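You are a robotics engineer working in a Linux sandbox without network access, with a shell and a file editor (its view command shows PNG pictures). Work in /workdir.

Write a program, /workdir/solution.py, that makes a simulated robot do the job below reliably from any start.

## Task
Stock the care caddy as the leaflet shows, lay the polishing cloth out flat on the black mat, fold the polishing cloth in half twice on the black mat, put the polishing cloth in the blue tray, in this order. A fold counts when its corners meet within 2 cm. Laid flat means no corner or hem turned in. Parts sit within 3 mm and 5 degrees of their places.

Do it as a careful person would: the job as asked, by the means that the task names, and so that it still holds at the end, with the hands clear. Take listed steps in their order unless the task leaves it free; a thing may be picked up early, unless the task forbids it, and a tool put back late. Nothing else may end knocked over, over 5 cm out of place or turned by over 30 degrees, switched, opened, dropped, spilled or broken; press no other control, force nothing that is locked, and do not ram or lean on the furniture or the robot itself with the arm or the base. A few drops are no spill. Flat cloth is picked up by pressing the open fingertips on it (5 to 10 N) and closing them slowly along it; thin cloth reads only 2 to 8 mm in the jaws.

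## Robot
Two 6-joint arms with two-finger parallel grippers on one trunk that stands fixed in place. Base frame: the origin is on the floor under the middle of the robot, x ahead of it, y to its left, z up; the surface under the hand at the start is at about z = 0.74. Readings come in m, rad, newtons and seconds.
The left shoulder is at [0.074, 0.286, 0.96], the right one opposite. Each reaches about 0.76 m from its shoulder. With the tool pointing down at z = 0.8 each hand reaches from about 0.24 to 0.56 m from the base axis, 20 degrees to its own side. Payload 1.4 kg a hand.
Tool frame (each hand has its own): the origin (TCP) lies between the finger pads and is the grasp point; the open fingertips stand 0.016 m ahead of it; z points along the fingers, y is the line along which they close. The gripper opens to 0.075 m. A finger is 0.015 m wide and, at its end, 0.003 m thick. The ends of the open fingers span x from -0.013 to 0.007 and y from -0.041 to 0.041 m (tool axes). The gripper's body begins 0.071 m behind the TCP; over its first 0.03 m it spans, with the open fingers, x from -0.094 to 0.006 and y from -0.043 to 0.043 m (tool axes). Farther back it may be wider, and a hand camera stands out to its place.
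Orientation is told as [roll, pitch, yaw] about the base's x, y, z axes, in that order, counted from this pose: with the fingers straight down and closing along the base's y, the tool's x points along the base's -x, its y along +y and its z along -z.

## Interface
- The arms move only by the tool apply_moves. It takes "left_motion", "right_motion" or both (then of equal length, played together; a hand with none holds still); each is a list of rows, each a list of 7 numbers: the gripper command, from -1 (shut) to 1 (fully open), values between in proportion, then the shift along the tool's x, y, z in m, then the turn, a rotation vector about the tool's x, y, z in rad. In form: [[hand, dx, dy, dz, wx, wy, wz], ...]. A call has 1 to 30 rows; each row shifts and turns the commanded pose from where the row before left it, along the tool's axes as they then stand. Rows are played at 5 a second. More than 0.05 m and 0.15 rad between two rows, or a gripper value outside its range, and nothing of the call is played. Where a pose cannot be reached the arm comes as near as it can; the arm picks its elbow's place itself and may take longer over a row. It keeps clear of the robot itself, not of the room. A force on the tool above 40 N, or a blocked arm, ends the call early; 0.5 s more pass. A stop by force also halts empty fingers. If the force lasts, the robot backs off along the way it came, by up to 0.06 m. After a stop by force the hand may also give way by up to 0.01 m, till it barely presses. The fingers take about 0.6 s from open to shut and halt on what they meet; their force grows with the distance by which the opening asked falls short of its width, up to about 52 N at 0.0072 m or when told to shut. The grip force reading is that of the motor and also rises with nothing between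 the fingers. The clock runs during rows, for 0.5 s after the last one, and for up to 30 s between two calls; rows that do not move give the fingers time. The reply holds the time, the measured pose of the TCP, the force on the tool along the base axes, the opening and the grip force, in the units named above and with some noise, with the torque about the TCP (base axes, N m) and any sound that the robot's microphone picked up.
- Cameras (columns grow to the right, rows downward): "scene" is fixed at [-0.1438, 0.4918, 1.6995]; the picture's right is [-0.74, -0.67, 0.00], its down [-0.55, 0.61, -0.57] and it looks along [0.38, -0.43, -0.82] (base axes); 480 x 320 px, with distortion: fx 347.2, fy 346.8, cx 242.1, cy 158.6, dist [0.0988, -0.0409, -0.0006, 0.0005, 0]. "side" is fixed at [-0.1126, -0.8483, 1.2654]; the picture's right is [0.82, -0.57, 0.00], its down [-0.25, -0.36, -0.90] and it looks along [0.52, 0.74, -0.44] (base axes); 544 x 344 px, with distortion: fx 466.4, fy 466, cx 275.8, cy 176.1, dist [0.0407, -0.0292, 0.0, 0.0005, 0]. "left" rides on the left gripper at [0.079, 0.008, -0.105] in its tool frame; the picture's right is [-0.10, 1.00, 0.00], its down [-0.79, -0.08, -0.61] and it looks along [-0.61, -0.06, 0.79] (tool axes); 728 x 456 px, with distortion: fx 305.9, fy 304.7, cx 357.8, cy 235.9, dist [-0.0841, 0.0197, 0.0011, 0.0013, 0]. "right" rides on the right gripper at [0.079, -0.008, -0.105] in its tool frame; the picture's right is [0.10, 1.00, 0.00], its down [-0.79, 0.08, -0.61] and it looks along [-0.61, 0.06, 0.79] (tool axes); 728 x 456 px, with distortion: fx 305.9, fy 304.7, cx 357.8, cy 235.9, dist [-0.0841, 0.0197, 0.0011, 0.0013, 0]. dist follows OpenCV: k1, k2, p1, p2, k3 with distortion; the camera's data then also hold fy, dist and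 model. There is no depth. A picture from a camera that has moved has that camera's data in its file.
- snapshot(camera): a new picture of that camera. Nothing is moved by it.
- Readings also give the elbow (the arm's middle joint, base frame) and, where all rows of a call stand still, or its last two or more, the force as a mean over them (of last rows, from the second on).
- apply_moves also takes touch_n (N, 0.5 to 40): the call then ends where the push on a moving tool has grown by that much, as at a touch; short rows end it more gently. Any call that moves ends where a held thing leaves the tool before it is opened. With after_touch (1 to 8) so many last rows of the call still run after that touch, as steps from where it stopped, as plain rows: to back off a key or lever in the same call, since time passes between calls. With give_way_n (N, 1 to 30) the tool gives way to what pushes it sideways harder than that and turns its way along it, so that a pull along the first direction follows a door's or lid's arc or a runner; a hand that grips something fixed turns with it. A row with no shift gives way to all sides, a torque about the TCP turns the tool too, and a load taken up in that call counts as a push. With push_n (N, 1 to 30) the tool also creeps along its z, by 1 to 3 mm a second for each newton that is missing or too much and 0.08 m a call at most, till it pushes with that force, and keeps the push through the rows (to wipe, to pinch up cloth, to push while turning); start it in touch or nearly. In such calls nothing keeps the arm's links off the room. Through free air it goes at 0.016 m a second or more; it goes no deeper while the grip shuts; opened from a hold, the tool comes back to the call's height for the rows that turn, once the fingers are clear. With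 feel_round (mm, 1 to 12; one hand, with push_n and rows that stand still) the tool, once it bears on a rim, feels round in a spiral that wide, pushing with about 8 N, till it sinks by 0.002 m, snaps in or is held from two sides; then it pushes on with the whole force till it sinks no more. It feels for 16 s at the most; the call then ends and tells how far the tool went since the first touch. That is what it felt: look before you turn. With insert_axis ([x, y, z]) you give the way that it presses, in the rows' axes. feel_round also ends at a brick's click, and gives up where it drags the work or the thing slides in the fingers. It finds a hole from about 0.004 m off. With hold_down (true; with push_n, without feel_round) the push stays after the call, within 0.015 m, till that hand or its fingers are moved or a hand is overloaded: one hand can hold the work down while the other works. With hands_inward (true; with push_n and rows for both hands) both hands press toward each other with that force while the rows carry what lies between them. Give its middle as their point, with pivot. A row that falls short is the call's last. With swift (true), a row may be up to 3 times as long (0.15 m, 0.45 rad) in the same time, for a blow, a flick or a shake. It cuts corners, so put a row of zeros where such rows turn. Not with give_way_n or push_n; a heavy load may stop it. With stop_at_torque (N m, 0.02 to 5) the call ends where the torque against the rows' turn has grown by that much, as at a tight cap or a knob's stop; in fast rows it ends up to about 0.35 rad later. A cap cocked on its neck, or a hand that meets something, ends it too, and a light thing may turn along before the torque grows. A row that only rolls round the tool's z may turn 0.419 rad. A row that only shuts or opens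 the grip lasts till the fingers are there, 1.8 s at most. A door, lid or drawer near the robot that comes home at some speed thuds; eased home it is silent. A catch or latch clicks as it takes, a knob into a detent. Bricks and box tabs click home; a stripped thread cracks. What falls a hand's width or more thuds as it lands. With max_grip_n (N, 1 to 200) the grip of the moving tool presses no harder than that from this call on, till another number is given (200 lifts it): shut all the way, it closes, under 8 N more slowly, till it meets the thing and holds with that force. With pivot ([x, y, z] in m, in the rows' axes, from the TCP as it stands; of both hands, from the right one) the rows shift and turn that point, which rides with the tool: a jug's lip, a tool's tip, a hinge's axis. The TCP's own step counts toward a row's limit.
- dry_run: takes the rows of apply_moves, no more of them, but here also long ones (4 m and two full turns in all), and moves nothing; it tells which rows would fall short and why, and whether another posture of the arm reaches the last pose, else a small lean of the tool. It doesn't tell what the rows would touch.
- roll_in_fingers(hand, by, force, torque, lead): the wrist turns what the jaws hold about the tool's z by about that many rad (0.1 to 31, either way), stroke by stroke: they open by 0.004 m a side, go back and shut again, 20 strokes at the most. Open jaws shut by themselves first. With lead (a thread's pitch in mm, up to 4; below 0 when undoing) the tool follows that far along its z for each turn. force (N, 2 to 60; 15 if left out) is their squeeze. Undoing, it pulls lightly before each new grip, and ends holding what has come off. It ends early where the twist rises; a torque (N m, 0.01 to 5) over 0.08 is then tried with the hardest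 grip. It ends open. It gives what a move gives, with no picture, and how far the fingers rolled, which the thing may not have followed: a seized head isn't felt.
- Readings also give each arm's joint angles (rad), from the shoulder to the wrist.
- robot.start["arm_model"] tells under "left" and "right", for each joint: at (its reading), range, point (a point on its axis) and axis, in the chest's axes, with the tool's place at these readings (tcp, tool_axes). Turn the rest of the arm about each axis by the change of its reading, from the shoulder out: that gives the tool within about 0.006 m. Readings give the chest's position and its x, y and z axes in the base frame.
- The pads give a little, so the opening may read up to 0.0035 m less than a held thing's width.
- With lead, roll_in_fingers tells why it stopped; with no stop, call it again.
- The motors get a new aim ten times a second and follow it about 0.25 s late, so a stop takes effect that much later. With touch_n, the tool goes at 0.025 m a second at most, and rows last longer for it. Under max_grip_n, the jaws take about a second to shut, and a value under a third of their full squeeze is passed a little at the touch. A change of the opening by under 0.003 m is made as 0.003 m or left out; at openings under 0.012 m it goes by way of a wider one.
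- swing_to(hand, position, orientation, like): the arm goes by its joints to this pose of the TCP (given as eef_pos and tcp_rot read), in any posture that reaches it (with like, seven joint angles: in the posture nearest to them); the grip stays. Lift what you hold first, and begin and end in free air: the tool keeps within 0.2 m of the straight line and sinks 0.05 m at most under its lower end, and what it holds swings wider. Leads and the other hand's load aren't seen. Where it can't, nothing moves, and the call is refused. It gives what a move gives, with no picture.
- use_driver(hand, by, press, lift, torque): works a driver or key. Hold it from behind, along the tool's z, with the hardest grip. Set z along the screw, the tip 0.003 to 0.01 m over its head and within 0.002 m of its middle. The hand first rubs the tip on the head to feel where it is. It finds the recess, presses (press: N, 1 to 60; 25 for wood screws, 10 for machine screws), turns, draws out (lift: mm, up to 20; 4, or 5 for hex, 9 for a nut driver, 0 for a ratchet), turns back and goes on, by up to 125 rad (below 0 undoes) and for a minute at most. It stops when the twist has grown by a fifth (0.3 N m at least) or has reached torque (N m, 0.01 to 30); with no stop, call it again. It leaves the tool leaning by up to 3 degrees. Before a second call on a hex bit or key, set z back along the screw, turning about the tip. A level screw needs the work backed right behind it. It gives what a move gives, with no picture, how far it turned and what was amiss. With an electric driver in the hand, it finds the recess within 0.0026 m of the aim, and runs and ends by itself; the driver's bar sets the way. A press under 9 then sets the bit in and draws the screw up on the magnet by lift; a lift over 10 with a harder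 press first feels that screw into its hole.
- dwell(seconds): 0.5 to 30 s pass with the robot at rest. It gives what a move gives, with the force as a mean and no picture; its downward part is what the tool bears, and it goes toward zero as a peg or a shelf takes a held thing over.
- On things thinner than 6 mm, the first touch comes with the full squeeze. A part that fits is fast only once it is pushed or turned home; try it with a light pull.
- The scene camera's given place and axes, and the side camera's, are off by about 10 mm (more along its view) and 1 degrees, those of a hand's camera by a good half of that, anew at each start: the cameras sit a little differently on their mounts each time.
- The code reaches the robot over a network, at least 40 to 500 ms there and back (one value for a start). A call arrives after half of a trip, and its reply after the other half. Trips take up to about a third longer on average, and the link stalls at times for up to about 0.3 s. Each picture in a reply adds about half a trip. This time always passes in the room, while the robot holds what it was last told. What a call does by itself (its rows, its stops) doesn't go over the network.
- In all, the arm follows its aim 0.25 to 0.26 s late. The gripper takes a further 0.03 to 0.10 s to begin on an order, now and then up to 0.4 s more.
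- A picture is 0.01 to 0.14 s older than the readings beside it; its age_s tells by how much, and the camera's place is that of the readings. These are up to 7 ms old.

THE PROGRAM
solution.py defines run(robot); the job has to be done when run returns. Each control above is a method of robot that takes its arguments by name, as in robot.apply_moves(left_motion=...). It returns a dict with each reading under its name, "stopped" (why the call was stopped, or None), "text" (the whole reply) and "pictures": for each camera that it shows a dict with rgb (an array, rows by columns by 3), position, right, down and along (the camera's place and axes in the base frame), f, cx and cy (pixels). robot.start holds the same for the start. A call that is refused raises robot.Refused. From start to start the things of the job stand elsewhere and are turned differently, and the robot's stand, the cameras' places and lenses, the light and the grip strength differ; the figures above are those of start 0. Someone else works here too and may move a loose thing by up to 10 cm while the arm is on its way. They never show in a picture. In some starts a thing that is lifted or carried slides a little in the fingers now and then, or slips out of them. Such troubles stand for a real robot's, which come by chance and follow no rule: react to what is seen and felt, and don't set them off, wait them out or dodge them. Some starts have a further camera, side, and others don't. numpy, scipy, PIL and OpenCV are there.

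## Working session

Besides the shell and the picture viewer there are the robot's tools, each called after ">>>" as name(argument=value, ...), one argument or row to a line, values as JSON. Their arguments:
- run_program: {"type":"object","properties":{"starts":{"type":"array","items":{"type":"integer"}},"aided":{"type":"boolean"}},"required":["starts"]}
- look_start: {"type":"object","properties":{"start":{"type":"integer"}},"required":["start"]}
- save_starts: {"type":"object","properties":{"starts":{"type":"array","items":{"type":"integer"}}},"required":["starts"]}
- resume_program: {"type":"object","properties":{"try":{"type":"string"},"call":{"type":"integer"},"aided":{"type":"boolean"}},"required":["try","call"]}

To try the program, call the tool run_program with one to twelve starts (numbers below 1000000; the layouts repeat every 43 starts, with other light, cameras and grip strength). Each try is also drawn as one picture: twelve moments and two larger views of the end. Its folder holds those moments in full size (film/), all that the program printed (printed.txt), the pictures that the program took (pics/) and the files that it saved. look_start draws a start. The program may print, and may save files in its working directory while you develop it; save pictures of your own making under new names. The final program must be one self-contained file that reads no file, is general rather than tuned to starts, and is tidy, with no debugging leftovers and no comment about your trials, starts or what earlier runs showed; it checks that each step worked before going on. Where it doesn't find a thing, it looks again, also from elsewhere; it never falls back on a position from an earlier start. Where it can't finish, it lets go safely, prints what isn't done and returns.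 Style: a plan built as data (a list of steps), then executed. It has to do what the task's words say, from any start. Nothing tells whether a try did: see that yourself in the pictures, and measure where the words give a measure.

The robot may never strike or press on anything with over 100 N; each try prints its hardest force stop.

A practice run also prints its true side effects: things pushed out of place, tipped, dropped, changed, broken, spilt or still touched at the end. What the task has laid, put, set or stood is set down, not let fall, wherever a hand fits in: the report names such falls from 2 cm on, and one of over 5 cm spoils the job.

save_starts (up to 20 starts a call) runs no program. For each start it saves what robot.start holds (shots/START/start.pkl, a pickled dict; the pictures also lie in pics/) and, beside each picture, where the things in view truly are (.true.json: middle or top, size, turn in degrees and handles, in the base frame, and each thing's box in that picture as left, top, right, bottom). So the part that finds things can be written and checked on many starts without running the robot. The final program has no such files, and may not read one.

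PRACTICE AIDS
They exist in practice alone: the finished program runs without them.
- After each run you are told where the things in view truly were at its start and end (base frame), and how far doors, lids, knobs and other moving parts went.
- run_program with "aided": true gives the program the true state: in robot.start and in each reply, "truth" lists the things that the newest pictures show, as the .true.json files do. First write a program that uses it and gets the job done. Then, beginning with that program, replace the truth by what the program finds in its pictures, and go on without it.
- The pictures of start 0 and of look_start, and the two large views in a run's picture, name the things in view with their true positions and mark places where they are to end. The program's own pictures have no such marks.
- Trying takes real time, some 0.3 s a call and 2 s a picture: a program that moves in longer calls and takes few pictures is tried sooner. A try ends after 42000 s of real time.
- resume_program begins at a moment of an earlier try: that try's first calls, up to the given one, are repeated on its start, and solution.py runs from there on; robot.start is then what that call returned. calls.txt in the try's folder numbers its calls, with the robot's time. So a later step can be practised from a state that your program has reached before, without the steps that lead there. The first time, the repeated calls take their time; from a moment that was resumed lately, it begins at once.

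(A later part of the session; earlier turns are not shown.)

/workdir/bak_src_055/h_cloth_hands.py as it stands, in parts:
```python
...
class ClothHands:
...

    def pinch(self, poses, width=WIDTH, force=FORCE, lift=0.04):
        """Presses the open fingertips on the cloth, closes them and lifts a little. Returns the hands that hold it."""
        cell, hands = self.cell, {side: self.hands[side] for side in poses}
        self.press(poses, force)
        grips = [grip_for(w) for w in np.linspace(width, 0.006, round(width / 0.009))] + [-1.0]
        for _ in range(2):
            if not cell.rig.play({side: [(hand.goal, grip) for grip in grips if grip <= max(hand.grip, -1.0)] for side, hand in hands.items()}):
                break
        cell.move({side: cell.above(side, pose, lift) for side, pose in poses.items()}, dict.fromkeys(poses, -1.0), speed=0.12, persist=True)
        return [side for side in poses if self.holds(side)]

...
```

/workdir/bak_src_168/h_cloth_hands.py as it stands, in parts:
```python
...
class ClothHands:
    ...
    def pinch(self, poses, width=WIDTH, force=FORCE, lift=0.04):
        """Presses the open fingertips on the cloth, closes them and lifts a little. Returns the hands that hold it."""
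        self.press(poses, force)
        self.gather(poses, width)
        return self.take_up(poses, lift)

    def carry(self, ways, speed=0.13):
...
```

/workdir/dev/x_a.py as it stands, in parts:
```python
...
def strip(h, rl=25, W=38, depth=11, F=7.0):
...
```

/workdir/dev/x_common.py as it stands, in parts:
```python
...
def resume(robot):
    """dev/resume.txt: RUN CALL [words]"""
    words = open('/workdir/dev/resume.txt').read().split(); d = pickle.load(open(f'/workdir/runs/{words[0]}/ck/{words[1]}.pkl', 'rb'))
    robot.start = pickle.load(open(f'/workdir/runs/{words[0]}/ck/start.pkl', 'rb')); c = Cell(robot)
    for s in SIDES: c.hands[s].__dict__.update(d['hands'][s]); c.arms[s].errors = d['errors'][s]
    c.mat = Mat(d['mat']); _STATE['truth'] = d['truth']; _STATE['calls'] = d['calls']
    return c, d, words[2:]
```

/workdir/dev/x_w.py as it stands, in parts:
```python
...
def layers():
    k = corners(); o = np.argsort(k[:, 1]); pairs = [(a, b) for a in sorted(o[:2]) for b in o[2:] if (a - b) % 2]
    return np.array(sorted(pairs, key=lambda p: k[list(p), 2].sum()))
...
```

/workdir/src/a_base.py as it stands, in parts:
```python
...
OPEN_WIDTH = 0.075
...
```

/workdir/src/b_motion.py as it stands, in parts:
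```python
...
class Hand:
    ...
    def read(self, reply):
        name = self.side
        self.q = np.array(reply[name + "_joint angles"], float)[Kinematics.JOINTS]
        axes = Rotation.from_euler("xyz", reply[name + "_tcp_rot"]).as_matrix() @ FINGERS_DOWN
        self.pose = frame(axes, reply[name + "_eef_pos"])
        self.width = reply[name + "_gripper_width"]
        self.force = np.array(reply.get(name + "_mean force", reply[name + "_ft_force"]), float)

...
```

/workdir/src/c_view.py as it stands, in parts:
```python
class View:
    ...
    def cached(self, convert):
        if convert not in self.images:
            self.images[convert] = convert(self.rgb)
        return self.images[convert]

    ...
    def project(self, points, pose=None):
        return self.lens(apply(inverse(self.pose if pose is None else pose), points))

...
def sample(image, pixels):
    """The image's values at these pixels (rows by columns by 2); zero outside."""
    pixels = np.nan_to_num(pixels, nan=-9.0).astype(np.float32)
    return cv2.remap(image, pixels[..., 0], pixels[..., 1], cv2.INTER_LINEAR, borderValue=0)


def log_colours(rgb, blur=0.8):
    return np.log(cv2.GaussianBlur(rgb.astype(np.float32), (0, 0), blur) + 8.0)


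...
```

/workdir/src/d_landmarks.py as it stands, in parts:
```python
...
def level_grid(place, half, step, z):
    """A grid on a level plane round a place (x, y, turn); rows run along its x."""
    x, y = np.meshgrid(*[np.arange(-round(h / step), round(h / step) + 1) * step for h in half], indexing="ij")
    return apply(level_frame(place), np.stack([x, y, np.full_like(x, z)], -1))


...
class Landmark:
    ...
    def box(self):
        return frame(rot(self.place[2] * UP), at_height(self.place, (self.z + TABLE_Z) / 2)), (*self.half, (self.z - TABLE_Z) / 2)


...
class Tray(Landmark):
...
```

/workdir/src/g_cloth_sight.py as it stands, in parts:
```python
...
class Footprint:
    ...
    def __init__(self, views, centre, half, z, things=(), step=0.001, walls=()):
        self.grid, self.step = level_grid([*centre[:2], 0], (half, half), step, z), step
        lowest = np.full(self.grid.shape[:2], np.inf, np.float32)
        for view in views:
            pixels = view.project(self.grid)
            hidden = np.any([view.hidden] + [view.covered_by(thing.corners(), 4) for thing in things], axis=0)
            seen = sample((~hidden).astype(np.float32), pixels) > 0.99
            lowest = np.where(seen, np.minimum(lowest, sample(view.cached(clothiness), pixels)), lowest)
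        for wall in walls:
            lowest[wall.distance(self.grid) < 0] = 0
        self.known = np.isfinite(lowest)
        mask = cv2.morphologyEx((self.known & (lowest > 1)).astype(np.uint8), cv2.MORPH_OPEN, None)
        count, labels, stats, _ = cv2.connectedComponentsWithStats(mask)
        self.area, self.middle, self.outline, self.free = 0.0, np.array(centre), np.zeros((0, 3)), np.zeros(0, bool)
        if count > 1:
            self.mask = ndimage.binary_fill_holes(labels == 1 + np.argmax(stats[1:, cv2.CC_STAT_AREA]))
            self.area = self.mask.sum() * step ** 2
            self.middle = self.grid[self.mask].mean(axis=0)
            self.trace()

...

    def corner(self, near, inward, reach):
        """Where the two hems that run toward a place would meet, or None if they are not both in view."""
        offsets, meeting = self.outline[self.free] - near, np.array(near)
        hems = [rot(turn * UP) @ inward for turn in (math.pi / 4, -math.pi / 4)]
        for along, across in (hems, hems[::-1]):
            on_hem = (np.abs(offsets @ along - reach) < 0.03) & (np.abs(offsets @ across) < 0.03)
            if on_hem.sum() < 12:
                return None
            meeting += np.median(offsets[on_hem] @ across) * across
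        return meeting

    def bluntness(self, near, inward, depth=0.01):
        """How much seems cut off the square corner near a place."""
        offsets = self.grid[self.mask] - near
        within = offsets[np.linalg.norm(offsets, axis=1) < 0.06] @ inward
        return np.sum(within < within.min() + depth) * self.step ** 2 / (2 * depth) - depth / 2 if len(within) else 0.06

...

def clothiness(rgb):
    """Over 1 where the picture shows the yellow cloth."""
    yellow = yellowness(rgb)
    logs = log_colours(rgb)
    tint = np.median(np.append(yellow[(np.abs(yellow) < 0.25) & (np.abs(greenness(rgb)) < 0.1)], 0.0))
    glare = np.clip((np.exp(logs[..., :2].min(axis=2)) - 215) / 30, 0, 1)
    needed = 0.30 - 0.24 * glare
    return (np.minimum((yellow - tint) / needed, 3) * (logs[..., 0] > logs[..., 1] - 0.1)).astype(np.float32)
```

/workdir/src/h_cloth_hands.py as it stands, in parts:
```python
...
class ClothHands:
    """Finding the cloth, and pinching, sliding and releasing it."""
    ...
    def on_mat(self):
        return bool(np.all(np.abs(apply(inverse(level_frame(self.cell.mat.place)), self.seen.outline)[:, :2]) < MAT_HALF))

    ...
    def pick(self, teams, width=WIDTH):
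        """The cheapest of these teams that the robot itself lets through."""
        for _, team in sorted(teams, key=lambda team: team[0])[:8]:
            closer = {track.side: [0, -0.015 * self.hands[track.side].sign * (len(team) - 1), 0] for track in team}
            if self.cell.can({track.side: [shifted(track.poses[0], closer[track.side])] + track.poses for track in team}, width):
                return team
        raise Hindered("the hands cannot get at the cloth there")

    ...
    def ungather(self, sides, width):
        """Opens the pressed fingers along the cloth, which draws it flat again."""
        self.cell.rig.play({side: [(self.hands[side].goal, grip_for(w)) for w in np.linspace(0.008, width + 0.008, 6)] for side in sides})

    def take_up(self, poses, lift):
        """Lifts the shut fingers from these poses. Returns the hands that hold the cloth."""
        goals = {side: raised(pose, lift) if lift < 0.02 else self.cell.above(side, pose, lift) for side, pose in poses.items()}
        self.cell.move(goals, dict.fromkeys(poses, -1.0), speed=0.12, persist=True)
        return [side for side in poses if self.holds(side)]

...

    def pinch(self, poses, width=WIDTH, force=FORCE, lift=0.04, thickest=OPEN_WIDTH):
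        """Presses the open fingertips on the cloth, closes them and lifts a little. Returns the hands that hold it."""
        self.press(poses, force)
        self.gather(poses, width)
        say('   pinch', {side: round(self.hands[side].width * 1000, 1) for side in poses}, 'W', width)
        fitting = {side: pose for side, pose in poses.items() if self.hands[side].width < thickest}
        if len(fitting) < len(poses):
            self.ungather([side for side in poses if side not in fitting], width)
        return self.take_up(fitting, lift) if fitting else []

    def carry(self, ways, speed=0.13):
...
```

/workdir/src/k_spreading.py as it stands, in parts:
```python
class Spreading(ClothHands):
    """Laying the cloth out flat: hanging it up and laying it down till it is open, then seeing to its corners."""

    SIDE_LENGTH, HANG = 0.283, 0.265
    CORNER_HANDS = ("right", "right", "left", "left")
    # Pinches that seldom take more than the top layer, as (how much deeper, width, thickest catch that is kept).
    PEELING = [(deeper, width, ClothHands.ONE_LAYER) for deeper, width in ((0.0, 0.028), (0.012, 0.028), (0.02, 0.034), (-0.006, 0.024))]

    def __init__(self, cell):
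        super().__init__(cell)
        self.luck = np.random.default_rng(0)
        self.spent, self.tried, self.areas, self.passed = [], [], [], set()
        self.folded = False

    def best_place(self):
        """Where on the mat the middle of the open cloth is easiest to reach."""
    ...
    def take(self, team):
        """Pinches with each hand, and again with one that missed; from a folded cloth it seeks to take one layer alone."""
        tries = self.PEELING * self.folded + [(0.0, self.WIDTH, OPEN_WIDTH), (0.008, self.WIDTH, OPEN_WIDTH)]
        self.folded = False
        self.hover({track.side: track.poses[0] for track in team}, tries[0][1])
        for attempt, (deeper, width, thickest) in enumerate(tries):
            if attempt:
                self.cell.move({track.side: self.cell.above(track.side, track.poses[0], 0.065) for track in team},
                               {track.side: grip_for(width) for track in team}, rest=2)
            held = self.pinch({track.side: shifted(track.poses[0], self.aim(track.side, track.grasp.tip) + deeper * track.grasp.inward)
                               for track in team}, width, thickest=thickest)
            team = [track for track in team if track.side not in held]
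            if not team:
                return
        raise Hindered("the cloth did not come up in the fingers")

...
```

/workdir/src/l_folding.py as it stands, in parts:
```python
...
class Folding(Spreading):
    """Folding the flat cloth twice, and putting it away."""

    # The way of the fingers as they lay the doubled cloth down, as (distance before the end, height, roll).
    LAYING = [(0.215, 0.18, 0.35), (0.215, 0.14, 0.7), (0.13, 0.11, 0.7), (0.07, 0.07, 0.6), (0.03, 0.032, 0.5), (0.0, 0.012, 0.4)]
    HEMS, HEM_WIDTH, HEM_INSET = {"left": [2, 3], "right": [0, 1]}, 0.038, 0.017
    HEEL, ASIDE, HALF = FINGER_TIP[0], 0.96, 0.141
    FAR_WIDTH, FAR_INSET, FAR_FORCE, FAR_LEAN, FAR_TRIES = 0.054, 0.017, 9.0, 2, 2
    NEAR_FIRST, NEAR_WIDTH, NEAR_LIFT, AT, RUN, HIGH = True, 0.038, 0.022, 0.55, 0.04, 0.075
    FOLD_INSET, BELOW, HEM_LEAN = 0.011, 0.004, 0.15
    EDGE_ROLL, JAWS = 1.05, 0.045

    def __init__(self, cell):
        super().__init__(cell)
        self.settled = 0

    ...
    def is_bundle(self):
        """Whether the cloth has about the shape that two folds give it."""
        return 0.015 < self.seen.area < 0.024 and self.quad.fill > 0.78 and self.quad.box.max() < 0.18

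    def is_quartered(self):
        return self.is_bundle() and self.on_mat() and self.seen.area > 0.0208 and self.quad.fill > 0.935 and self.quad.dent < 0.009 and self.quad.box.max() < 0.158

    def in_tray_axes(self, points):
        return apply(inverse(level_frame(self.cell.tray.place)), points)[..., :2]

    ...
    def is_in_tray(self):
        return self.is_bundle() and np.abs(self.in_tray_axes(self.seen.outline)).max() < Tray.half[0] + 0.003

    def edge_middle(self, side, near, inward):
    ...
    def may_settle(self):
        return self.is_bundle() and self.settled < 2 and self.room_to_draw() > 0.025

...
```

```bash
cd /workdir; cat src/a_base.py src/f_cell.py
```

```text
import contextlib
import dataclasses
import itertools
import math
import re
from functools import partial
from typing import Callable

import cv2
import numpy as np
from scipy import ndimage, signal
from scipy.spatial.transform import Rotation

SIDES = ("left", "right")
TABLE_Z = 0.740
MAT_Z = 0.744
OPEN_WIDTH = 0.075
FINGERTIPS = np.array([0.002, 0.0, 0.016])
FINGERS_DOWN = np.diag([-1.0, 1.0, -1.0])
UP = np.array([0.0, 0.0, 1.0])


def other_side(side):
    return SIDES[1 - SIDES.index(side)]


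def rot(vector):
    vector = np.array(vector, float)
    return Rotation.from_rotvec(vector.reshape(-1, 3)).as_matrix().reshape(vector.shape + (3,))


def rotvec(matrix):
    return Rotation.from_matrix(matrix).as_rotvec()


def unit(v):
    v = np.asarray(v, float)
    return v / max(np.linalg.norm(v), 1e-12)


def wrap(angle, period=2 * math.pi):
    return (angle + period / 2) % period - period / 2


def heading(vector):
    vector = np.asarray(vector, float)
    return np.arctan2(vector[..., 1], vector[..., 0])


def level(angle):
    return np.stack([np.cos(angle), np.sin(angle), np.zeros_like(angle)], -1)


def at_height(point, z):
    return np.array([point[0], point[1], z], float)


def apart(a, b):
    """Level distance between two points."""
    return math.hypot(a[0] - b[0], a[1] - b[1])


def frame(axes, origin):
    pose = np.zeros(np.broadcast_shapes(np.shape(axes)[:-2], np.shape(origin)[:-1]) + (4, 4))
    pose[..., :3, :3], pose[..., :3, 3], pose[..., 3, 3] = axes, origin, 1.0
    return pose


def standing(point):
    return frame(np.eye(3), point)


def inverse(pose):
    return frame(pose[:3, :3].T, -pose[:3, :3].T @ pose[:3, 3])


def apply(pose, points):
    """Points given in a pose's own axes, in the axes that the pose (or each of several) is given in."""
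    points = np.asarray(points, float)
    origin = pose[..., :3, 3] if points.ndim == 1 or pose.ndim == 2 else pose[..., None, :3, 3]
    return points @ np.swapaxes(pose[..., :3, :3], -1, -2) + origin


def nudge(six):
    return frame(rot(six[3:]), six[:3])


def shifted(pose, by):
    return frame(pose[..., :3, :3], pose[..., :3, 3] + by)


def raised(pose, by):
    return shifted(pose, by * UP)


def tool_axes(yaw, lean=0.0):
    """Fingers down, turned by yaw, their tips leaning ahead by lean."""
    return rot(np.multiply.outer(yaw, UP)) @ rot(np.multiply.outer(lean, [0, -1, 0])) @ FINGERS_DOWN


def tips_of(pose):
    return apply(pose, FINGERTIPS)


def with_tips_at(point, axes):
    return frame(axes, point - axes @ FINGERTIPS)


def blend(a, b, share):
    turn = rot(np.multiply.outer(share, rotvec(a[:3, :3].T @ b[:3, :3])))
    return frame(a[:3, :3] @ turn, a[:3, 3] + np.multiply.outer(share, b[:3, 3] - a[:3, 3]))


class Kinematics:
    """One arm's joints (yaw, three pitches, yaw, roll), from the robot's own description of it."""

    JOINTS = [0, 1, 3, 4, 5, 6]

    def __init__(self, start, side):
        model = start["arm_model"][side]
        chest = np.array(start["chest position"], float)
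        self.range = np.array(model["range"])[self.JOINTS]
        self.range[2, 0] = 0.5
        self.points = np.array(model["point"])[self.JOINTS] + chest
        self.axes = np.array([unit(a) for a in np.array(model["axis"])[self.JOINTS]])
        self.tool = frame(Rotation.from_matrix(np.array(model["tool_axes"]).T).as_matrix(), model["tcp"] + chest)
        self.first = self.tool
        self.tool, self.points, self.axes = self.chain(-np.array(model["at"])[self.JOINTS])
        self.base = self.points[0]
        self.wrist = apply(inverse(self.tool), [self.points[3, 0], self.base[1], self.points[4, 2]])

    def chain(self, q):
        """Tool pose, and each joint's point and axis, at joint angles q."""
        turns = rot(self.axes * np.asarray(q)[..., None])
        turn, shift, points, axes = np.broadcast_to(np.eye(3), turns[..., 0, :, :].shape), 0.0, [], []
        for i in range(6):
            points.append(turn @ self.points[i] + shift)
            axes.append(turn @ self.axes[i])
            turn = turn @ turns[..., i, :, :]
            shift = points[i] - turn @ self.points[i]
        return frame(turn, shift) @ self.tool, np.stack(points, -2), np.stack(axes, -2)

    def forward(self, q):
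        return self.chain(q)[0]

    def solve(self, pose, least_elbow=-math.inf):
        """Joint angles that give this pose (or each of several), whatever their ranges."""
        shoulder, elbow, pitch, turn = (self.points[1:5] - self.base)[:, [0, 2]]
        wrist = apply(pose, self.wrist) - self.base
        yaw, sign = heading(wrist), self.axes[4, 0]
        rest = rot(np.multiply.outer(-yaw, UP)) @ pose[..., :3, :3] @ self.tool[:3, :3].T
        tilt = np.arctan2(sign * rest[..., 0, 1], sign * rest[..., 2, 1])
        roll = np.arctan2(sign * rest[..., 1, 0], -sign * rest[..., 1, 2])
        upper, fore, link = elbow[1] - shoulder[1], np.linalg.norm(pitch - elbow), turn[1] - pitch[1]
        out = np.hypot(wrist[..., 0], wrist[..., 1]) - shoulder[0] - link * np.sin(tilt)
        up = wrist[..., 2] - shoulder[1] - link * np.cos(tilt)
        fold = np.arccos(np.clip((out ** 2 + up ** 2 - upper ** 2 - fore ** 2) / (2 * upper * fore), -1, 1))
        fold = np.maximum(fold, least_elbow + math.atan2(*(pitch - elbow)))
        first = np.arctan2(out, up) - np.arctan2(fore * np.sin(fold), upper + fore * np.cos(fold))
        second = fold - math.atan2(*(pitch - elbow))
        return np.stack([yaw * self.axes[0, 2], first, second, wrap(tilt - first - second),
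                         np.arccos(np.clip(rest[..., 1, 1], -1, 1)), roll], -1)

    def allows(self, q, margin=0.0):
        return np.all((q > self.range[:, 0] + margin) & (q < self.range[:, 1] - margin), axis=-1)

    def nearest(self, pose):
        """The pose itself, or the one at which the joints come to their ends."""
        low, high = self.range.T + [[0.012], [-0.012]]
        return pose if self.allows(self.solve(pose), 0.012) else self.forward(np.clip(self.solve(pose, low[2]), low, high))


class Cell:
    """The robot in true coordinates: moves, pictures and the lie of the table."""

    def __init__(self, robot):
        self.rig = Rig(robot)
        self.hands = self.rig.hands
        self.calibration = Calibration(self.rig)
        self.arms = self.calibration.arms
        self.room = Room()
        self.mat = self.tray = self.caddy = None

    def pose(self, side):
        return self.arms[side].now()

    def tips(self, side):
        return tips_of(self.pose(side))

    def radial(self, side, point):
        return heading(np.asarray(point[:2]) - self.hands[side].arm.base[:2])

    def balls(self, side, poses, width):
        arm = self.hands[side].arm
        return arm_balls(arm, arm.solve(poses), width)

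    def bulk(self, side, q, width):
        """The arm's balls both where it truly is and where the robot takes it to be, at one posture or several."""
        model = self.arms[side]
        q = np.atleast_2d(q)
        return arm_balls(model.arm, np.stack([q, q - model.bend(model.loads(q.mean(axis=0)), model.errors)]), width)

    def bulk_at(self, side, poses, width):
        return self.bulk(side, self.hands[side].arm.solve(np.array(poses)), width)

    def room_at(self, side, poses, width, skip=()):
        """How much room the arm has at a pose, or at each of several; -1 where it cannot get there."""
        arm = self.hands[side].arm
        q = arm.solve(poses)
        return np.where(self.arms[side].allows(q), self.room.clearance(arm_balls(arm, q, width), skip), -1.0)

    def leaning(self, side, point, axes, least=0.0, width=0.0):
        """The pose with the fingertips at this point that leans out from these axes no more than it must."""
        leans = least + np.radians(np.arange(0, 86, 5))
        poses = with_tips_at(point, rot(np.outer(leans, level(self.radial(side, point) - math.pi / 2))) @ axes)
        fitting = np.flatnonzero(self.room_at(side, poses, width) > 0.004)
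        return poses[fitting[0]] if len(fitting) else None

    def above(self, side, pose, height):
        """A pose drawn back from this one by that height, leaning out if the arm's reach asks for it."""
        back = -height * unit(pose[:3, 2] - UP)
        found = self.leaning(side, tips_of(pose) + back, pose[:3, :3])
        return self.hands[side].arm.nearest(shifted(pose, back)) if found is None else found

    def stance(self, side, point, yaw=None, least=0.0):
        yaw = self.radial(side, point) if yaw is None else yaw
        pose = self.leaning(side, np.array(point, float), tool_axes(yaw), least)
        if pose is None:
            raise Hindered(f"the {side} hand cannot reach {np.round(point, 2)}")
        return pose

    def home(self, side):
        middle = 0.0 if self.mat is None else self.mat.place[1]
        return self.stance(side, [0.27, middle + self.hands[side].sign * 0.42, 0.98])

    def move(self, goals, grips=None, **options):
        """Moves the hands to true poses, or through lists of them. Returns why it stopped early, or None."""
        readings = {side: [self.arms[side].reading_for(pose) for pose in (goal if isinstance(goal, list) else [goal])]
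                    for side, goal in goals.items()}
        return self.rig.go(readings, grips, **options)

    def can(self, ways, width):
        """Whether the robot itself would let the hands through these poses; a hand with none goes home."""
        paths = {}
        for side in SIDES:
            way = ways.get(side, [self.home(side)])
            point = tips_of(way[0])
            way = [self.stance(side, [max(point[0], 0.28), point[1], max(point[2], 0.88)])] + way
            paths[side] = [(self.arms[side].reading_for(pose), grip_for(width)) for pose in way]
        return self.rig.foresee(paths)

    def shift(self, shifts, grips=None, **options):
        return self.rig.go({side: shifted(self.hands[side].goal, by) for side, by in shifts.items()}, grips, **options)

    def bend(self, side, changes, **options):
        """Turns joints by each of these changes in turn, leaving the others where friction holds them."""
        hand = self.hands[side]
        return self.rig.go({side: list(hand.arm.forward(hand.arm.solve(hand.goal) + np.array(changes)))}, **options)

    def ground(self, point):
        return MAT_Z if np.all(np.abs(apply(inverse(level_frame(self.mat.place)), point)[:2]) < MAT_HALF) else TABLE_Z

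    def set_grips(self, grips, rows=1):
        paths = {}
        for side, grip in grips.items():
            hand = self.hands[side]
            paths[side] = [(hand.goal, g) for g in np.linspace(hand.grip, grip, rows + 1)[1:]]
        return self.rig.play(paths)

    def sweep(self, side, poses):
        """The arm's postures all along its way, by its joints, through these poses."""
        q = self.hands[side].arm.solve(np.array(poses))
        return np.vstack([np.linspace(a, b, 12) for a, b in zip(q, q[1:])])

    def way(self, side, start, goal, width):
        """The shortest of a few ways between two poses that keeps clear of the room."""
        ways = [[goal]]
        for height in (0.86, 0.92, 0.98):
            up, over = [self.leaning(side, at_height(tips_of(pose), max(height, tips_of(pose)[2])), pose[:3, :3], width=width)
                        for pose in (start, goal)]
            ways += [[pose for pose in via if pose is not None] + [goal] for via in ([up], [over], [up, over])]
        ways.append(ways[-1][:1] + [self.home(side)] + ways[-1][1:])
        rooms = []
        for way in ways:
            room = self.room.clearance(arm_balls(self.hands[side].arm, self.sweep(side, [start] + way), width))
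            if room.min() > min(0.02, room[0], room[-1]) - 0.002:
                return way
            rooms.append(room.min())
        return ways[int(np.argmax(rooms))]

    def schedule(self, goals, widths):
        """Stages, each a way for one hand or both, that take the hands to their goals clear of each other."""
        orders = [[goals]] + [[{side: goals[side]} for side in order] for order in (list(goals), list(goals)[::-1])]
        for side in SIDES:
            orders.append([{side: self.home(side)}] + [{s: goals[s]} for s in (other_side(side), side) if s in goals])
        tried = []
        for order in orders:
            now, stages, room = {side: self.pose(side) for side in SIDES}, [], []
            for stage in order:
                ways = {side: self.way(side, now[side], goal, widths[side]) for side, goal in stage.items()}
                legs = max(len(way) for way in ways.values())
                ends = {**now, **stage}
                sweeps = [self.sweep(side, ([now[side]] + ways.get(side, []) + [ends[side]] * legs)[:legs + 1]) for side in SIDES]
                room += list(between(*[self.bulk(side, q, widths[side]) for side, q in zip(SIDES, sweeps)]).min(axis=0))
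                now = ends
                stages.append(ways)
            if min(room) > min(0.015, room[0], room[-1]) - 0.002:
                return stages
            tried.append((min(room), stages))
        return max(tried, key=lambda t: t[0])[1]

    def travel(self, goals, widths=None, speed=0.25, rest=0):
        """Takes the hands through free air to these poses, with their fingers at these widths."""
        grips = {side: grip_for(width) for side, width in (widths or {}).items()}
        for _ in range(3):
            spans = {side: max(hand.width, (widths or {}).get(side, 0.0)) for side, hand in self.hands.items()}
            for stage in self.schedule(goals, spans):
                if self.move(stage, grips, speed=speed, rest=rest, by_joints=True, persist=True):
                    self.shift({side: [0, hand.sign * 0.03, 0.02] for side, hand in self.hands.items()})
                    break
            if all(np.dot(gap(self.pose(side), goal), (1, 0.2)) < 0.03 for side, goal in goals.items()):
                return
        raise Hindered("a hand could not get to where it was sent")

    def withdraw(self):
        self.travel({side: self.home(side) for side in SIDES}, dict.fromkeys(SIDES, OPEN_WIDTH))

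    def is_withdrawn(self):
        return all(gap(self.pose(side), self.home(side))[0] < 0.04 for side in SIDES)

    def look(self, side):
        view = self.arms[side].adopt(View(self.rig.picture(side)))
        other = other_side(side)
        view.hide_balls(*self.balls(other, self.pose(other), self.hands[other].width))
        view.hide_ledge(TRUNK_X + 0.006, TRUNK_Z)
        return view

    def look_at(self, side, point, back, height, yaw=0.0):
        """A picture taken with the open hand this far short of a point, at this height over the table."""
        point = at_height(point, TABLE_Z + height) - back * level(yaw)
        with contextlib.suppress(Hindered):
            self.travel({side: self.stance(side, [max(point[0], 0.25), *point[1:]], yaw)}, {side: OPEN_WIDTH}, rest=1)
        return self.look(side)

    def learn(self, views, landmarks, reaches=(12, 6, 3)):
        """Fits the arms' errors anew, with what these pictures show of the landmarks."""
        for view in views:
            for landmark in landmarks:
                seen = sight(view, landmark, landmark.place, reaches, [0.01] * 3 + [0.02] * 3)
                if seen and seen[2] > 0.5:
                    self.calibration.note(view, landmark, *seen[:2], landmark.place)
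        self.calibration.refit()
        for view in views:
            self.arms[view.side].settle(view)

    def find(self, kind, side, views, hidden=False):
        """The tray or the caddy, on this hand's side of the mat; looks from other places if these pictures do not show it."""
        centre = self.mat.place[:2] + [0.0, self.hands[side].sign * 0.34]
        stances = [(0.03, 0.28, 0.0), (0.1, 0.3, 0.5), (0.1, 0.3, -0.5), (-0.08, 0.24, 0.0)]
        while True:
            score, found = max([(0.0, None)] + [locate(view, kind, centre, 0.19, 30, hidden) for view in views], key=lambda f: f[0])
            if score > 0.3:
                self.room.things[kind.name] = (Rim if kind is Tray else Block)(*found.box())
                return found
            if not stances:
                raise Trouble(f"the {kind.name} was not found")
            views, hidden = [self.look_at(side, centre, *stances.pop(0))], False

    def find_mat(self):
        views = [self.arms[side].adopt(View(self.rig.robot.start["pictures"][side])) for side in SIDES]
        for side in SIDES + (None,):
            score, place = max((match_rectangle(view, Mat, (0.42, 0.0), 0.25) for view in views), key=lambda m: m[0])
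            if score > 0.9:
                self.mat = Mat(place)
                return views
            if side is None:
                raise Trouble("the black mat was not found")
            sign = self.hands[side].sign
            views.append(self.look_at(side, [0.4, sign * 0.12], 0.08, 0.3, -sign * 0.5))

    def survey(self):
        """Finds the mat, learns both arms' errors from views of it, and finds what stands round it."""
        views = self.find_mat()
        middle = self.mat.place
        for back, out, z, lean, turn in [(0.10, 0.20, 0.95, 0, -45), (0.12, 0.13, 1.06, 15, -10),
                                         (0.16, 0.14, 0.93, 0, 30), (-0.02, 0.20, 0.95, 0, -55)]:
            goals = {}
            for side, hand in self.hands.items():
                point = [max(middle[0] - back, 0.27), middle[1] + hand.sign * out, z - 0.016]
                yaw = self.radial(side, point) + hand.sign * math.radians(turn)
                goals[side] = self.stance(side, point, yaw, math.radians(lean))
            self.travel(goals, rest=1)
            views += [self.look(side) for side in SIDES]
        for view in views:
            score, place = match_rectangle(view, Mat, middle, 0.06)
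            seen = score > 0.9 and sight(view, self.mat, place, (25, 14, 8, 4, 3), [0.02] * 3 + [0.05] * 3)
            if seen and seen[2] > 0.5:
                self.calibration.note(view, self.mat, *seen[:2], place)
        self.learn(views, [])
        self.calibration.sightings.clear()
        self.learn(views, [self.mat])
        score, foot = match_leaflet(views, self.mat)
        if score < 0.4:
            score, foot = match_leaflet(views + [self.look_at("right", middle, 0.08, 0.3, 0.0)], self.mat)
        if score >= 0.4:
            sheet = frame(rot(foot[2] * UP) @ rot([0, 0.32, 0]), at_height(foot, TABLE_Z))
            self.room.things["leaflet"] = Block(sheet @ frame(np.eye(3), [0.045, 0, 0.14]), (0.05, LEAFLET_WIDTH / 2 + 0.02, 0.15))
        for side, hand in self.hands.items():
            beside = frame(np.eye(3), [0.5, self.mat.place[1] + hand.sign * 0.79, 0.72])
            self.room.things[side + " bench"] = Block(beside, (0.4, 0.2, 0.1))
        self.tray = self.find(Tray, "left", views)
        self.caddy = self.find(Caddy, "right", views)
```

```bash
cd /workdir; cp -r src bak_src_172; python3 - <<'EOF'
import re
def sub(f, a, b, n=1):
    s=open(f).read(); assert s.count(a)>=1, (f,a); open(f,'w').write(s.replace(a,b) if n==0 else s.replace(a,b,n))
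f='src/g_cloth_sight.py'
s=open(f).read()
i=s.index('    def corner(self, near, inward, reach):'); j=s.index('    def bluntness(')
s=s[:i]+'''    @cached_property
    def ruffle(self):
        """How far in from the outline the pictures show hems or pleats on the cloth."""
        depth, found = ndimage.distance_transform_edt(self.mask) * self.step, [0.0]
        for view in self.views:
            pixels = view.project(self.grid)
            cloth = (sample((~view.hidden).astype(np.float32), pixels) > 0.99) & (sample(view.cached(clothiness), pixels) > 0.7)
            edges = ndimage.gaussian_gradient_magnitude(sample(view.cached(shading), pixels), 1.0) > 0.016
            found += list(np.sort(depth[edges & ndimage.binary_erosion(cloth, iterations=6) & self.mask])[-41:-40])
        return max(found)

'''+s[j:]
s=s.replace("self.grid, self.step = level_grid([*centre[:2], 0], (half, half), step, z), step","self.views, self.grid, self.step = views, level_grid([*centre[:2], 0], (half, half), step, z), step")
s=s.replace('''def clothiness(rgb):''','''def shading(rgb):
    return log_colours(rgb, 0.7)[..., :2].mean(axis=2)


def clothiness(rgb):''')
open(f,'w').write(s)
sub('src/a_base.py','from functools import partial','from functools import cached_property, partial')
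sub('src/a_base.py','import re\n','import re\nimport time\n')
f='src/l_folding.py'
sub(f,'= 0.054, 0.017, 9.0, 2, 2','= 0.063, 0.016, 9.0, 2, 2')
sub(f,'''        return self.is_bundle() and self.on_mat() and self.seen.area > 0.0208 and self.quad.fill > 0.935 and self.quad.dent < 0.009 and self.quad.box.max() < 0.158
''','''        seen, quad = self.seen, self.quad
        return self.is_bundle() and self.on_mat() and seen.area > 0.0208 and quad.fill > 0.935 and quad.dent < 0.009 and quad.box.max() < 0.158 and seen.ruffle < 0.02
''')
sub(f,'''        return self.is_bundle() and np.abs(self.in_tray_axes(self.seen.outline)).max() < Tray.half[0] + 0.003
''','''        return self.is_neat() and np.abs(self.in_tray_axes(self.seen.outline)).max() < Tray.half[0] + 0.003
''')
sub(f,'''    def is_quartered(self):''','''    def is_neat(self):
        """Whether its layers still lie on one another as they were folded."""
        return self.is_bundle() and self.seen.area > 0.02 and self.quad.fill > 0.915 and self.quad.box.max() < 0.162 and self.seen.ruffle < 0.02

    def is_quartered(self):''')
sub(f,"return self.is_bundle() and self.settled < 2 and","return self.is_bundle() and self.quad.fill > 0.88 and not self.settled and")
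f='src/k_spreading.py'
sub(f,'''    # Pinches that seldom take more than the top layer, as (how much deeper, width, thickest catch that is kept).
    PEELING = [(deeper, width, ClothHands.ONE_LAYER) for deeper, width in ((0.0, 0.028), (0.012, 0.028), (0.02, 0.034), (-0.006, 0.024))]
''','')
sub(f,'''        """Pinches with each hand, and again with one that missed; from a folded cloth it seeks to take one layer alone."""
        tries = self.PEELING * self.folded + [(0.0, self.WIDTH, OPEN_WIDTH), (0.008, self.WIDTH, OPEN_WIDTH)]
''','''        """Pinches with each hand, and again with one that missed; a narrow pinch takes fewer of a folded cloth's layers."""
        tries = [(0.0, 0.038)] * self.folded + [(0.0, self.WIDTH), (0.008, self.WIDTH)]
''')
sub(f,"for attempt, (deeper, width, thickest) in enumerate(tries):","for attempt, (deeper, width) in enumerate(tries):")
sub(f,"for track in team}, width, thickest=thickest)","for track in team}, width)")
f='src/h_cloth_hands.py'
sub(f,", lift=0.04, thickest=OPEN_WIDTH):",", lift=0.04):")
sub(f,'''        fitting = {side: pose for side, pose in poses.items() if self.hands[side].width < thickest}
        if len(fitting) < len(poses):
            self.ungather([side for side in poses if side not in fitting], width)
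        return self.take_up(fitting, lift) if fitting else []
''','''        return self.take_up(poses, lift)
''')
EOF
cat dev/hooks.py | head -80; cat dev/strip.py; cat dev/seq.py; python3 dev/seq.py 168
```

```text
# ---------------- development hooks ----------------
import pickle, time, os, sys, traceback
np.set_printoptions(precision=3, suppress=True, linewidth=200)
_LOG = open('log.txt', 'w')
_STATE = dict(calls=0, truth={}, t0=time.time(), shots=0, t=0, label='G', was='')
def say(*a):
    print(f"[{_STATE['calls']} t{_STATE['t']} r{time.time()-_STATE['t0']:.0f}]", *a, file=_LOG, flush=True)
def TR(name='polishing cloth'):
    return _STATE['truth'].get(name)
class Spy:
    def __init__(self, robot):
        self._r = robot; self.start = robot.start; self.Refused = robot.Refused
        _STATE['truth'].update({t['name']: t for t in robot.start.get('truth', [])})
    def __getattr__(self, name):
        f = getattr(self._r, name)
        def call(**kw):
            r = f(**kw); _STATE['calls'] += 1; _STATE['t'] = r.get('t', _STATE['t'])
            _STATE['truth'].update({t['name']: t for t in r.get('truth', [])})
            odd = {k: v for k, v in r.items() if k not in ('text', 'truth', 'pictures', 't', 'taken') and not k.startswith(('left_', 'right_', 'chest')) and 'joints allow' not in k and k != 'stops so far' and v is not None}
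            if odd and name != 'dry_run': say('   note', name, {k: v for k, v in kw.items() if 'motion' not in k}, str(odd)[:330])
            if name == 'dry_run' and 'short' in r['text']: print(_STATE['calls'], 'DRY', {k: v for k, v in odd.items()}, file=_CALLS, flush=True)
            return r
        return call
    def __getstate__(self): return dict(start=self.start)
    def __setstate__(self, d): self.__dict__.update(d); self._r = None
_look = Cell.look
def _spy_look(self, side, *a, **k):
    v = _look(self, side, *a, **k); _STATE['shots'] += 1
    os.makedirs('views', exist_ok=True)
    v.name = f"{_STATE['calls']:03d}_{side}"
    d = {k: x for k, x in v.__dict__.items() if k not in ('images', 'hidden', 'rgb')}
    d['png'] = cv2.imencode('.png', v.rgb)[1]; d['hid'] = np.packbits(v.hidden); d['truth'] = dict(_STATE['truth']); d['tag'] = _STATE.get('tag')
    d['tools'] = {s: self.pose(s) for s in SIDES}; d['widths'] = {s: self.hands[s].width for s in SIDES}; d['mat'] = None if self.mat is None else self.mat.place
    pickle.dump(d, open(f'views/{v.name}.pkl', 'wb'))
    return v
Cell.look = _spy_look
def tag(t): _STATE['tag'] = t
_CALLS = open('calls.log', 'w')
_take = Rig.take
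def _spy_take(self, reply):
    r = _take(self, reply); c = _STATE.get('cell')
    if c: print(_STATE['calls'], _STATE['t'], sys._getframe(2).f_code.co_name, *[f"{s[0]} tips {((c.tips(s) - MAT_Z*UP)*1000).round().astype(int).tolist()} aim {((h.aim - h.pose)[:3, 3]*1000).round().astype(int).tolist()} F {h.force.round(1).tolist()} w {h.width*1000:.1f} tilt {c.pose(s)[2, 1]*1000:.0f} |".replace(', ', ',') for s, h in self.hands.items()], file=_CALLS, flush=True)
    return r
Rig.take = _spy_take
_cell = Cell.__init__
def _spy_cell(self, robot): _cell(self, robot); _STATE['cell'] = self
Cell.__init__ = _spy_cell
import re,glob,sys
text=''.join(open(f).read() for f in sorted(glob.glob('/workdir/src/*.py')))
text=re.sub(r"(?m)^ *(say|tag|stage|pressed|begin|begin_try|after|checkpoint)\(.*\n","",text).replace("first_step(plan)","0")
open(sys.argv[1] if len(sys.argv)>1 else '/workdir/solution.py','w').write(text)
import glob,re,sys
for d in sorted(sum([glob.glob(f'runs/{r}_start*') for r in sys.argv[1:]],[])):
    out=[];act=''
    for l in open(d+'/log.txt'):
        r=int(re.search(r' r(\d+)\]',l)[1]) if re.search(r' r(\d+)\]',l) else 0
        m=re.search(r'  act (\w+)(.*)',l)
        if m: act=m[1][:2]+''.join(re.findall(r"'([0-3]\+?|-)'",m[2]))
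        if 'MISHAP' in l: act+='!'
        m=re.search(r'STATE (\w)\S* open (\S+)',l)
        if m:
            if m[1]=='S': out.append(f"{act}:{float(m[2])*100:.0f}")
            else:
                x=re.search(r'MAX (\d+)',l); y=re.search(r'MEET (\S+)',l)
                out.append(f"\n    [{m[1]}{act} {x[1] if x else y[1]} @{r}]")
            act=''
        if 'FALL' in l: out.append('\n  <<')
        if 'LATE' in l or 'STOPPED' in l or 'CRASH' in l: out.append(l.strip()[:200])
    print(d[5:],' '.join(out))
168_start19 :19 dr-:35 ha--:65 ha30:97 
    [F {10:23,32:39} @1028] 
  << ha30+:53 ha--:49 dr3!:48 ha-3:48 dr2:56 ha02:58 ha21:93 ta:99 sc:99 
    [F {10:8,32:6} @3011] 
    [G! {10:38,32:5} @3571] 
  << ha--:44 ha30:94 tu:94 ta:97 
    [F {10:9,32:8} @4418] 
    [G 67 @4763] 
  << [586 t848.2 r4775] LATE
168_start217 :20 dr-:36 ha--:62 ha-2:93 ta:94 tu:95 tu:95 sc:95 sc:96 sc:97 tu!:97 sc:96 ta!:96 ha03:93 ta:93 tu:95 tu:95 sc:97 sc:97 sc:96 tu!:96 sc:96 ta!:96 ha-2:85 ha03:89 ta:92 tu:96 sc:97 [797 t1019.9 r4392] LATE
168_start219 :24 dr-:32 ha-3:83 sc:86 sc:86 ha-3!:83 sc:87 sc:85 ha-3:83 sc:84 sc:83 ha12:76 sc:78 sc:80 ha--:86 ta:84 ha23!:77 ha2-:80 [746 t1067.9 r4342] LATE
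168_start235 :20 dr2:35 ha-3:34 ha03:74 ha3-:54 ha0-:83 sc:95 tu:96 ta!:94 ta:100 
    [F {10:7,32:11} @2129] 
    [G 74 @2881] 
  << dr-:26 dr-:26 dr-:33 ha--:34 ha-3:63 ha23:94 ta:98 [497 t761.5 r4330] LATE
168_start241 :23 dr3:52 ha-3:78 ha10:94 ta:100 
    [F {21:32,30:31} @1839] 
  << ha2+3+:96 
    [F {21:89,30:23} @2282] 
  << ha--:50 ha23:62 ha-0:73 ha23:92 tu:93 ta:98 
    [F {21:22,30:24} @3785] 
  << dr-:34 ha02:42 [632 t830.3 r4316] LATE
168_start248 :22 dr0+:43 ha2-:66 ha23:87 ta:99 
    [F {21:9,30:12} @1239] 
    [G! {21:7,30:11} @1399] 
    [G 36 @2181] 
  << dr-:42 ha-2+:38 ha23:87 ta:97 
    [F {21:19,30:6} @3321] 
    [G 30 @4126] 
  << dr-:27 [485 t707.5 r4369] LATE
168_start254 :22 dr1:46 ha1-:69 dr0:49 ha20:58 ha01:94 
    [F {21:29,30:26} @1785] 
  << ha--:36 ha0-:42 dr2:34 ha-0:45 ha0-:83 ha21:88 sc:94 tu!:96 tu!:97 [435 t785.1 r4482] LATE
168_start256 :19 dr-:34 ha31:45 ha2+1:95 ta:99 
    [F {21:14,30:7} @1436] 
    [G! {21:27,30:16} @2308] 
  << ha--:50 ha32+:56 ha-3:52 dr0:41 ha20:38 ha21:79 ha30!:76 ha30:92 [413 t695.8 r4439] LATE
168_start3 :21 dr-:42 ha-3:59 ha03:94 ta:99 
    [F {10:9,32:15} @1518] 
    [G 39 @2448] 
  << dr-:26 dr-:22 dr-:24 dr-:24 dr-:25 dr-:24 dr-:23 [331 t687.4 r4658] LATE
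168_start4 :24 dr1:33 ha1-:34 ha13:50 ha21:46 ha10:48 ha30:47 dr1:38 ha-1:73 ha10:93 ta:98 
    [F {21:9,30:10} @2767] 
    [G 64 @3577] 
  << dr-:28 dr-:27 dr-:24 dr-:36 ha-2:32 [464 t749.4 r4520] LATE
168_start5 :22 dr-:33 ha31:39 ha13:51 ha30:91 ta:98 
    [F {10:6,32:9} @1988] 
    [G 27 @2955] 
  << dr-:36 ha1-:49 ha2-:38 ha21:68 ha01:77 [362 t709.0 r4499] LATE
168_start7 :21 dr1:41 ha23:91 tu:93 sc:95 tu:95 ta:99 
    [F {21:2,30:7} @1266] 
    [G! {21:4,30:6} @2347] 
  << ha--:50 ha1+0+:46 ha-2:52 ha1+0!:49 ha1-:35 ha10:85 sc:93 ta:97 
    [F {21:27,30:5} @4316] 
    [G 40 @4851] 
  << [580 t892.6 r4862] LATE
```

```bash
cd /workdir; python3 - <<'EOF'
import glob,re
words={l.split()[0]:' '.join(l.split()[3:]) for l in open('dev/resume.txt') if l.strip()}
for n in range(71,173):
    ds=glob.glob(f'runs/{n:03d}_start*')
    if len(ds)!=1: continue
    try: t=open(ds[0]+'/log.txt').read()
    except: continue
    r=re.findall(r'STATE G.*?(?:at (\S+) )?MAX (\d+)',t)
    e='ERR' if 'ERROR' in t else ''
    print(n, re.sub(r"look\('?\w?'?\);?",'',words.get(f'{n:03d}',''))[:60], [x[1] for x in r], r[0][0] if r else '', e)
EOF
ls -t dev | head -70 | tr '\n' ' '
```

```text
71 f2(h); []  
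72 f2(h,s1=40,pre=False,W2=60,F2=7); []  
73 f2(h); []  
74 f2(h); []  
75 f3(h) []  
76 f3(h) []  
77 f3(h) []  
78 f4(h) []  
79 f4(h,drag=45) []  
80 f5(h) []  
81 f5(h,drag=40,e=7) []  
82 f5(h,stops=(112,76)) []  
83 f6(h); []  
84 f6(h,drag=30,e=7); []  
85 f6(h); []  
86 f7(h,ROLL(100)); []  
87 f7(h,ROLL(100)); []  
88 f8(h); []  ERR
89 f8(h); []  
90 f8(h); []  
91 f8(h); []  
92 f9(h,e=3); []  ERR
93 f9(h,e=4); []  
94 f10(h,e=4); []  
95 f10(h,e=4); []  
96 e1(h,[(0,10,60,12),(-85,18,60,12),(85,7,45,2)]); []  
97 e1(h,[(0,18,50,10),(-85,7,60,2),(85,7,45,14)]); []  
98 f11(h,e=4); []  
99 f11(h,e=4); []  
100 f11(h,e=4,W1=36); []  
101 e2(h,[(0,10,55,14,25),(-85,10,55,14,25),(85,15,55,14,25)]); []  
102 e2(h,[(0,10,55,16,-25),(-85,10,55,16,-25),(85,10,55,16,25)]) []  
103 e2(h,[(0,10,55,18,25),(-85,10,55,18,-25),(85,10,55,18,0)]); []  
104 upto(10);plan[9].__dict__.update(tries=1,fall_back=None);pla []  
105 h.fold_again(); []  
106 upto(10);plan[9].__dict__.update(tries=1,fall_back=None);pla []  
107 upto(10);plan[9].__dict__.update(tries=1,fall_back=None);pla []  
108 g1(h,55,(0.41,-0.075));g2(h); []  
109 g1(h,55,(0.39,-0.075));g2(h); []  ERR
110 s1(h); []  ERR
111 s1(h,1); []  
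112 s1(h,-1,yn=45); []  
113 s2(h,1); []  
114 s2(h,-1); []  
115 s3(h,1,lays=(P1,P2,P3)); []  
116 s3(h,-1,lays=(P1,P2,P3)); []  
117 iron(h);s3(h,-1,lays=(P2,)); []  
119 p1(h); []  
120 p1(h,W=70,W2=30); []  
121 p1(h,W=55,W2=16); []  
122 p1(h,W=70,W2=30); ['27'] [[4,11,4],[-1,-16,8],[-3,-5,8],[2,10,2]] 
123 p1(h,-1,W=74,W2=30,inset=8,roll=63,depth=15); []  
124 p1(h,W=70,W2=30,aside=-16); []  
125 p1(h,W=70,W2=30,aside=-5,high=0.6,lead=35); ['16'] [[6,-2,5],[-4,-1,17],[-5,6,13],[4,-3,3]] 
126 p1(h,W=70,W2=30,twist=35,lead=25); ['24'] [[1,10,4],[-3,-13,7],[3,-6,11],[-1,9,2]] 
127 p2(h); []  
128 p2(h,W=48,edge=4,aside=8,high=0.8,zs=10); []  
129 p3(h);p3(h,roll=24,Wi=52,depth=8); []  
130 place(h);f1(h); []  ERR
131 r1(h); []  
132 hump1(h,'left',2,3,45,0);hump1(h,'right',1,0,60,0);hump1(h,' []  
133 edge1(h,3,32);edge1(h,0,25);edge1(h,2,19);edge1(h,1,13); []  
134 m1(h,32,stops=(2,3,4,5,6,7,8,9)); []  
135 knob(STOPS=[4,5,6,7]);h.fold_once();h.fold_again();h.put_awa []  ERR
136 h.fold_again();h.put_away(); ['36'] [[-13,-11,2],[8,19,6],[16,3,5],[-10,-11,3]] 
137 knob(BESIDE=0.045,SHRINK=0.002);h.fold_again(); []  ERR
138 knob(BESIDE=0.048,SHRINK=0.004,KEEP=0.5);h.fold_again(); []  
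139 knob(BESIDE=0.048,SHRINK=0.008,KEEP=1.0,HUMP_TO=0.024,DEEP=0 []  
140 rockhump(h,'left');rockhump(h,'right',F=18.0) []  
141 arch2(h); []  
142 lift2(h); []  
143 lift2(h); ['32'] [[-12,11,1],[10,-9,5],[10,-12,3],[-8,10,2]] 
144 h.fold_again();h.put_away(); ['120'] [[-6,-53,7],[4,64,32],[5,41,17],[-3,-53,9]] ERR
145 h.fold_again();h.put_away(); ['18'] [[-2,-7,1],[2,8,10],[0,5,9],[1,-7,3]] 
146 h.fold_again();h.put_away(); ['17'] [[-7,2,1],[6,5,7],[6,-8,4],[-4,1,3]] 
147 again(h);h.put_away(); []  ERR
148 again(h);h.put_away(); ['60'] [[-8,-18,5],[5,35,29],[6,0,32],[-4,-18,7]] 
149 again(h); ['17'] [[-3,6,1],[-6,-7,5],[8,-6,4],[1,6,3]] 
152 knob(SPARE=0.005);h.fold_once();far1(h);far1(h,dy=50);far1(h []  
153 knob(WATCH=False);h.fold_once();knob(WATCH=True);sweep(h);ne []  ERR
154 sweep(h,ll=35);nearp(h);checkpoint(c,h);lay2(h,stops=(3,6)); []  ERR
155 sweep(h,ll=32);nearp(h);checkpoint(c,h);lay2(h,stops=(3,6)); ['79'] [[-10,-34,6],[1,26,1],[17,40,13],[-8,-31,7]] 
156 f1r(h);farp(h);strip(h);checkpoint(c,h);lay2(h,stops=(3,),ro ['68'] [[-28,7,16],[12,33,1],[12,-4,15],[6,-35,1]] 
157 ruck(h);onruck(h);lay1(h,roll=0.4); ['48'] [[5,-12,4],[-17,-14,3],[-8,9,1],[19,18,1]] 
158 farstrip(h);nearp(h,ry=0,rl=22,inset=10);checkpoint(c,h);lay ['48'] [[-12,-19,5],[9,12,3],[11,23,1],[-9,-16,7]] 
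159 knob(WATCH=False);h.fold_once();knob(WATCH=True);h.fold_agai ['24'] [[-3,-5,33],[10,-9,15],[2,8,18],[-8,5,21]] 
160 h.fold_again(); ['14'] [[2,-2,9],[-4,-6,2],[-1,7,1],[4,2,11]] 
161 h.fold_again();h.put_away(); ['22'] [[-2,-6,7],[-3,-8,1],[5,13,3],[1,2,9]] 
163 h.fold_again(); ['15'] [[-3,-4,9],[7,-3,1],[-2,5,1],[-3,2,11]] 
165 series(h,1,2);series(h,2,1) []  
166 knob(FORCED=0);h.fold_again(); []  ERR
167 knob(FORCED=0);h.fold_again(); ['19'] [[-3,-7,9],[-1,-5,3],[0,3,2],[5,10,10]] 
169 h.fold_again();h.settle(); []  ERR
170 h.fold_again();h.settle(); ['61', '67'] [[-25,-15,9],[-24,-10,10],[30,12,7],[18,13,3]] 
171 knob(FAR_WIDTH=0.062,FAR_INSET=0.016,WATCH=['lay3']);h.fold_ ['31'] [[-3,-8,1],[-4,-8,4],[-3,-6,12],[9,20,1]] 
172 knob(WATCH=[]);h.fold_again();h.settle();peel(h,look) ['67', '73'] [[-21,-20,7],[-23,-20,10],[32,19,7],[12,22,4]] 
seq.py gw.py gv.py gt.py resume.txt wd.py t_nf.py x_w.py pre.py tg.py cl.py lat.py seatstat.py x_dev.py strip.py curl.py x_late.py t4.py t3.py t2.py t1.py x_v.py t_f2.py tp.py x_a.py g3.py off.py t_mid.py g2.py fs.sh mk.sh undefined.py t_two.py t_end.py jw.py x_k.py ar.py t_arch.py hh.py gg.py t_tr.py x_smoke.py t_f1.py t.py x_r.py ff.py x_q.py x_smoke2.py t_face2.py x_p.py t_face.py zz.py t_roll.py hooks.py x_h.py x_s.py t_f.py x_sim.py x_two.py t_sim.py t_two5.py t_two4.py t_two3.py t_two2.py t_turn.py st.py t_drift.py t_blunt.py x_e.py x_c.py 
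```

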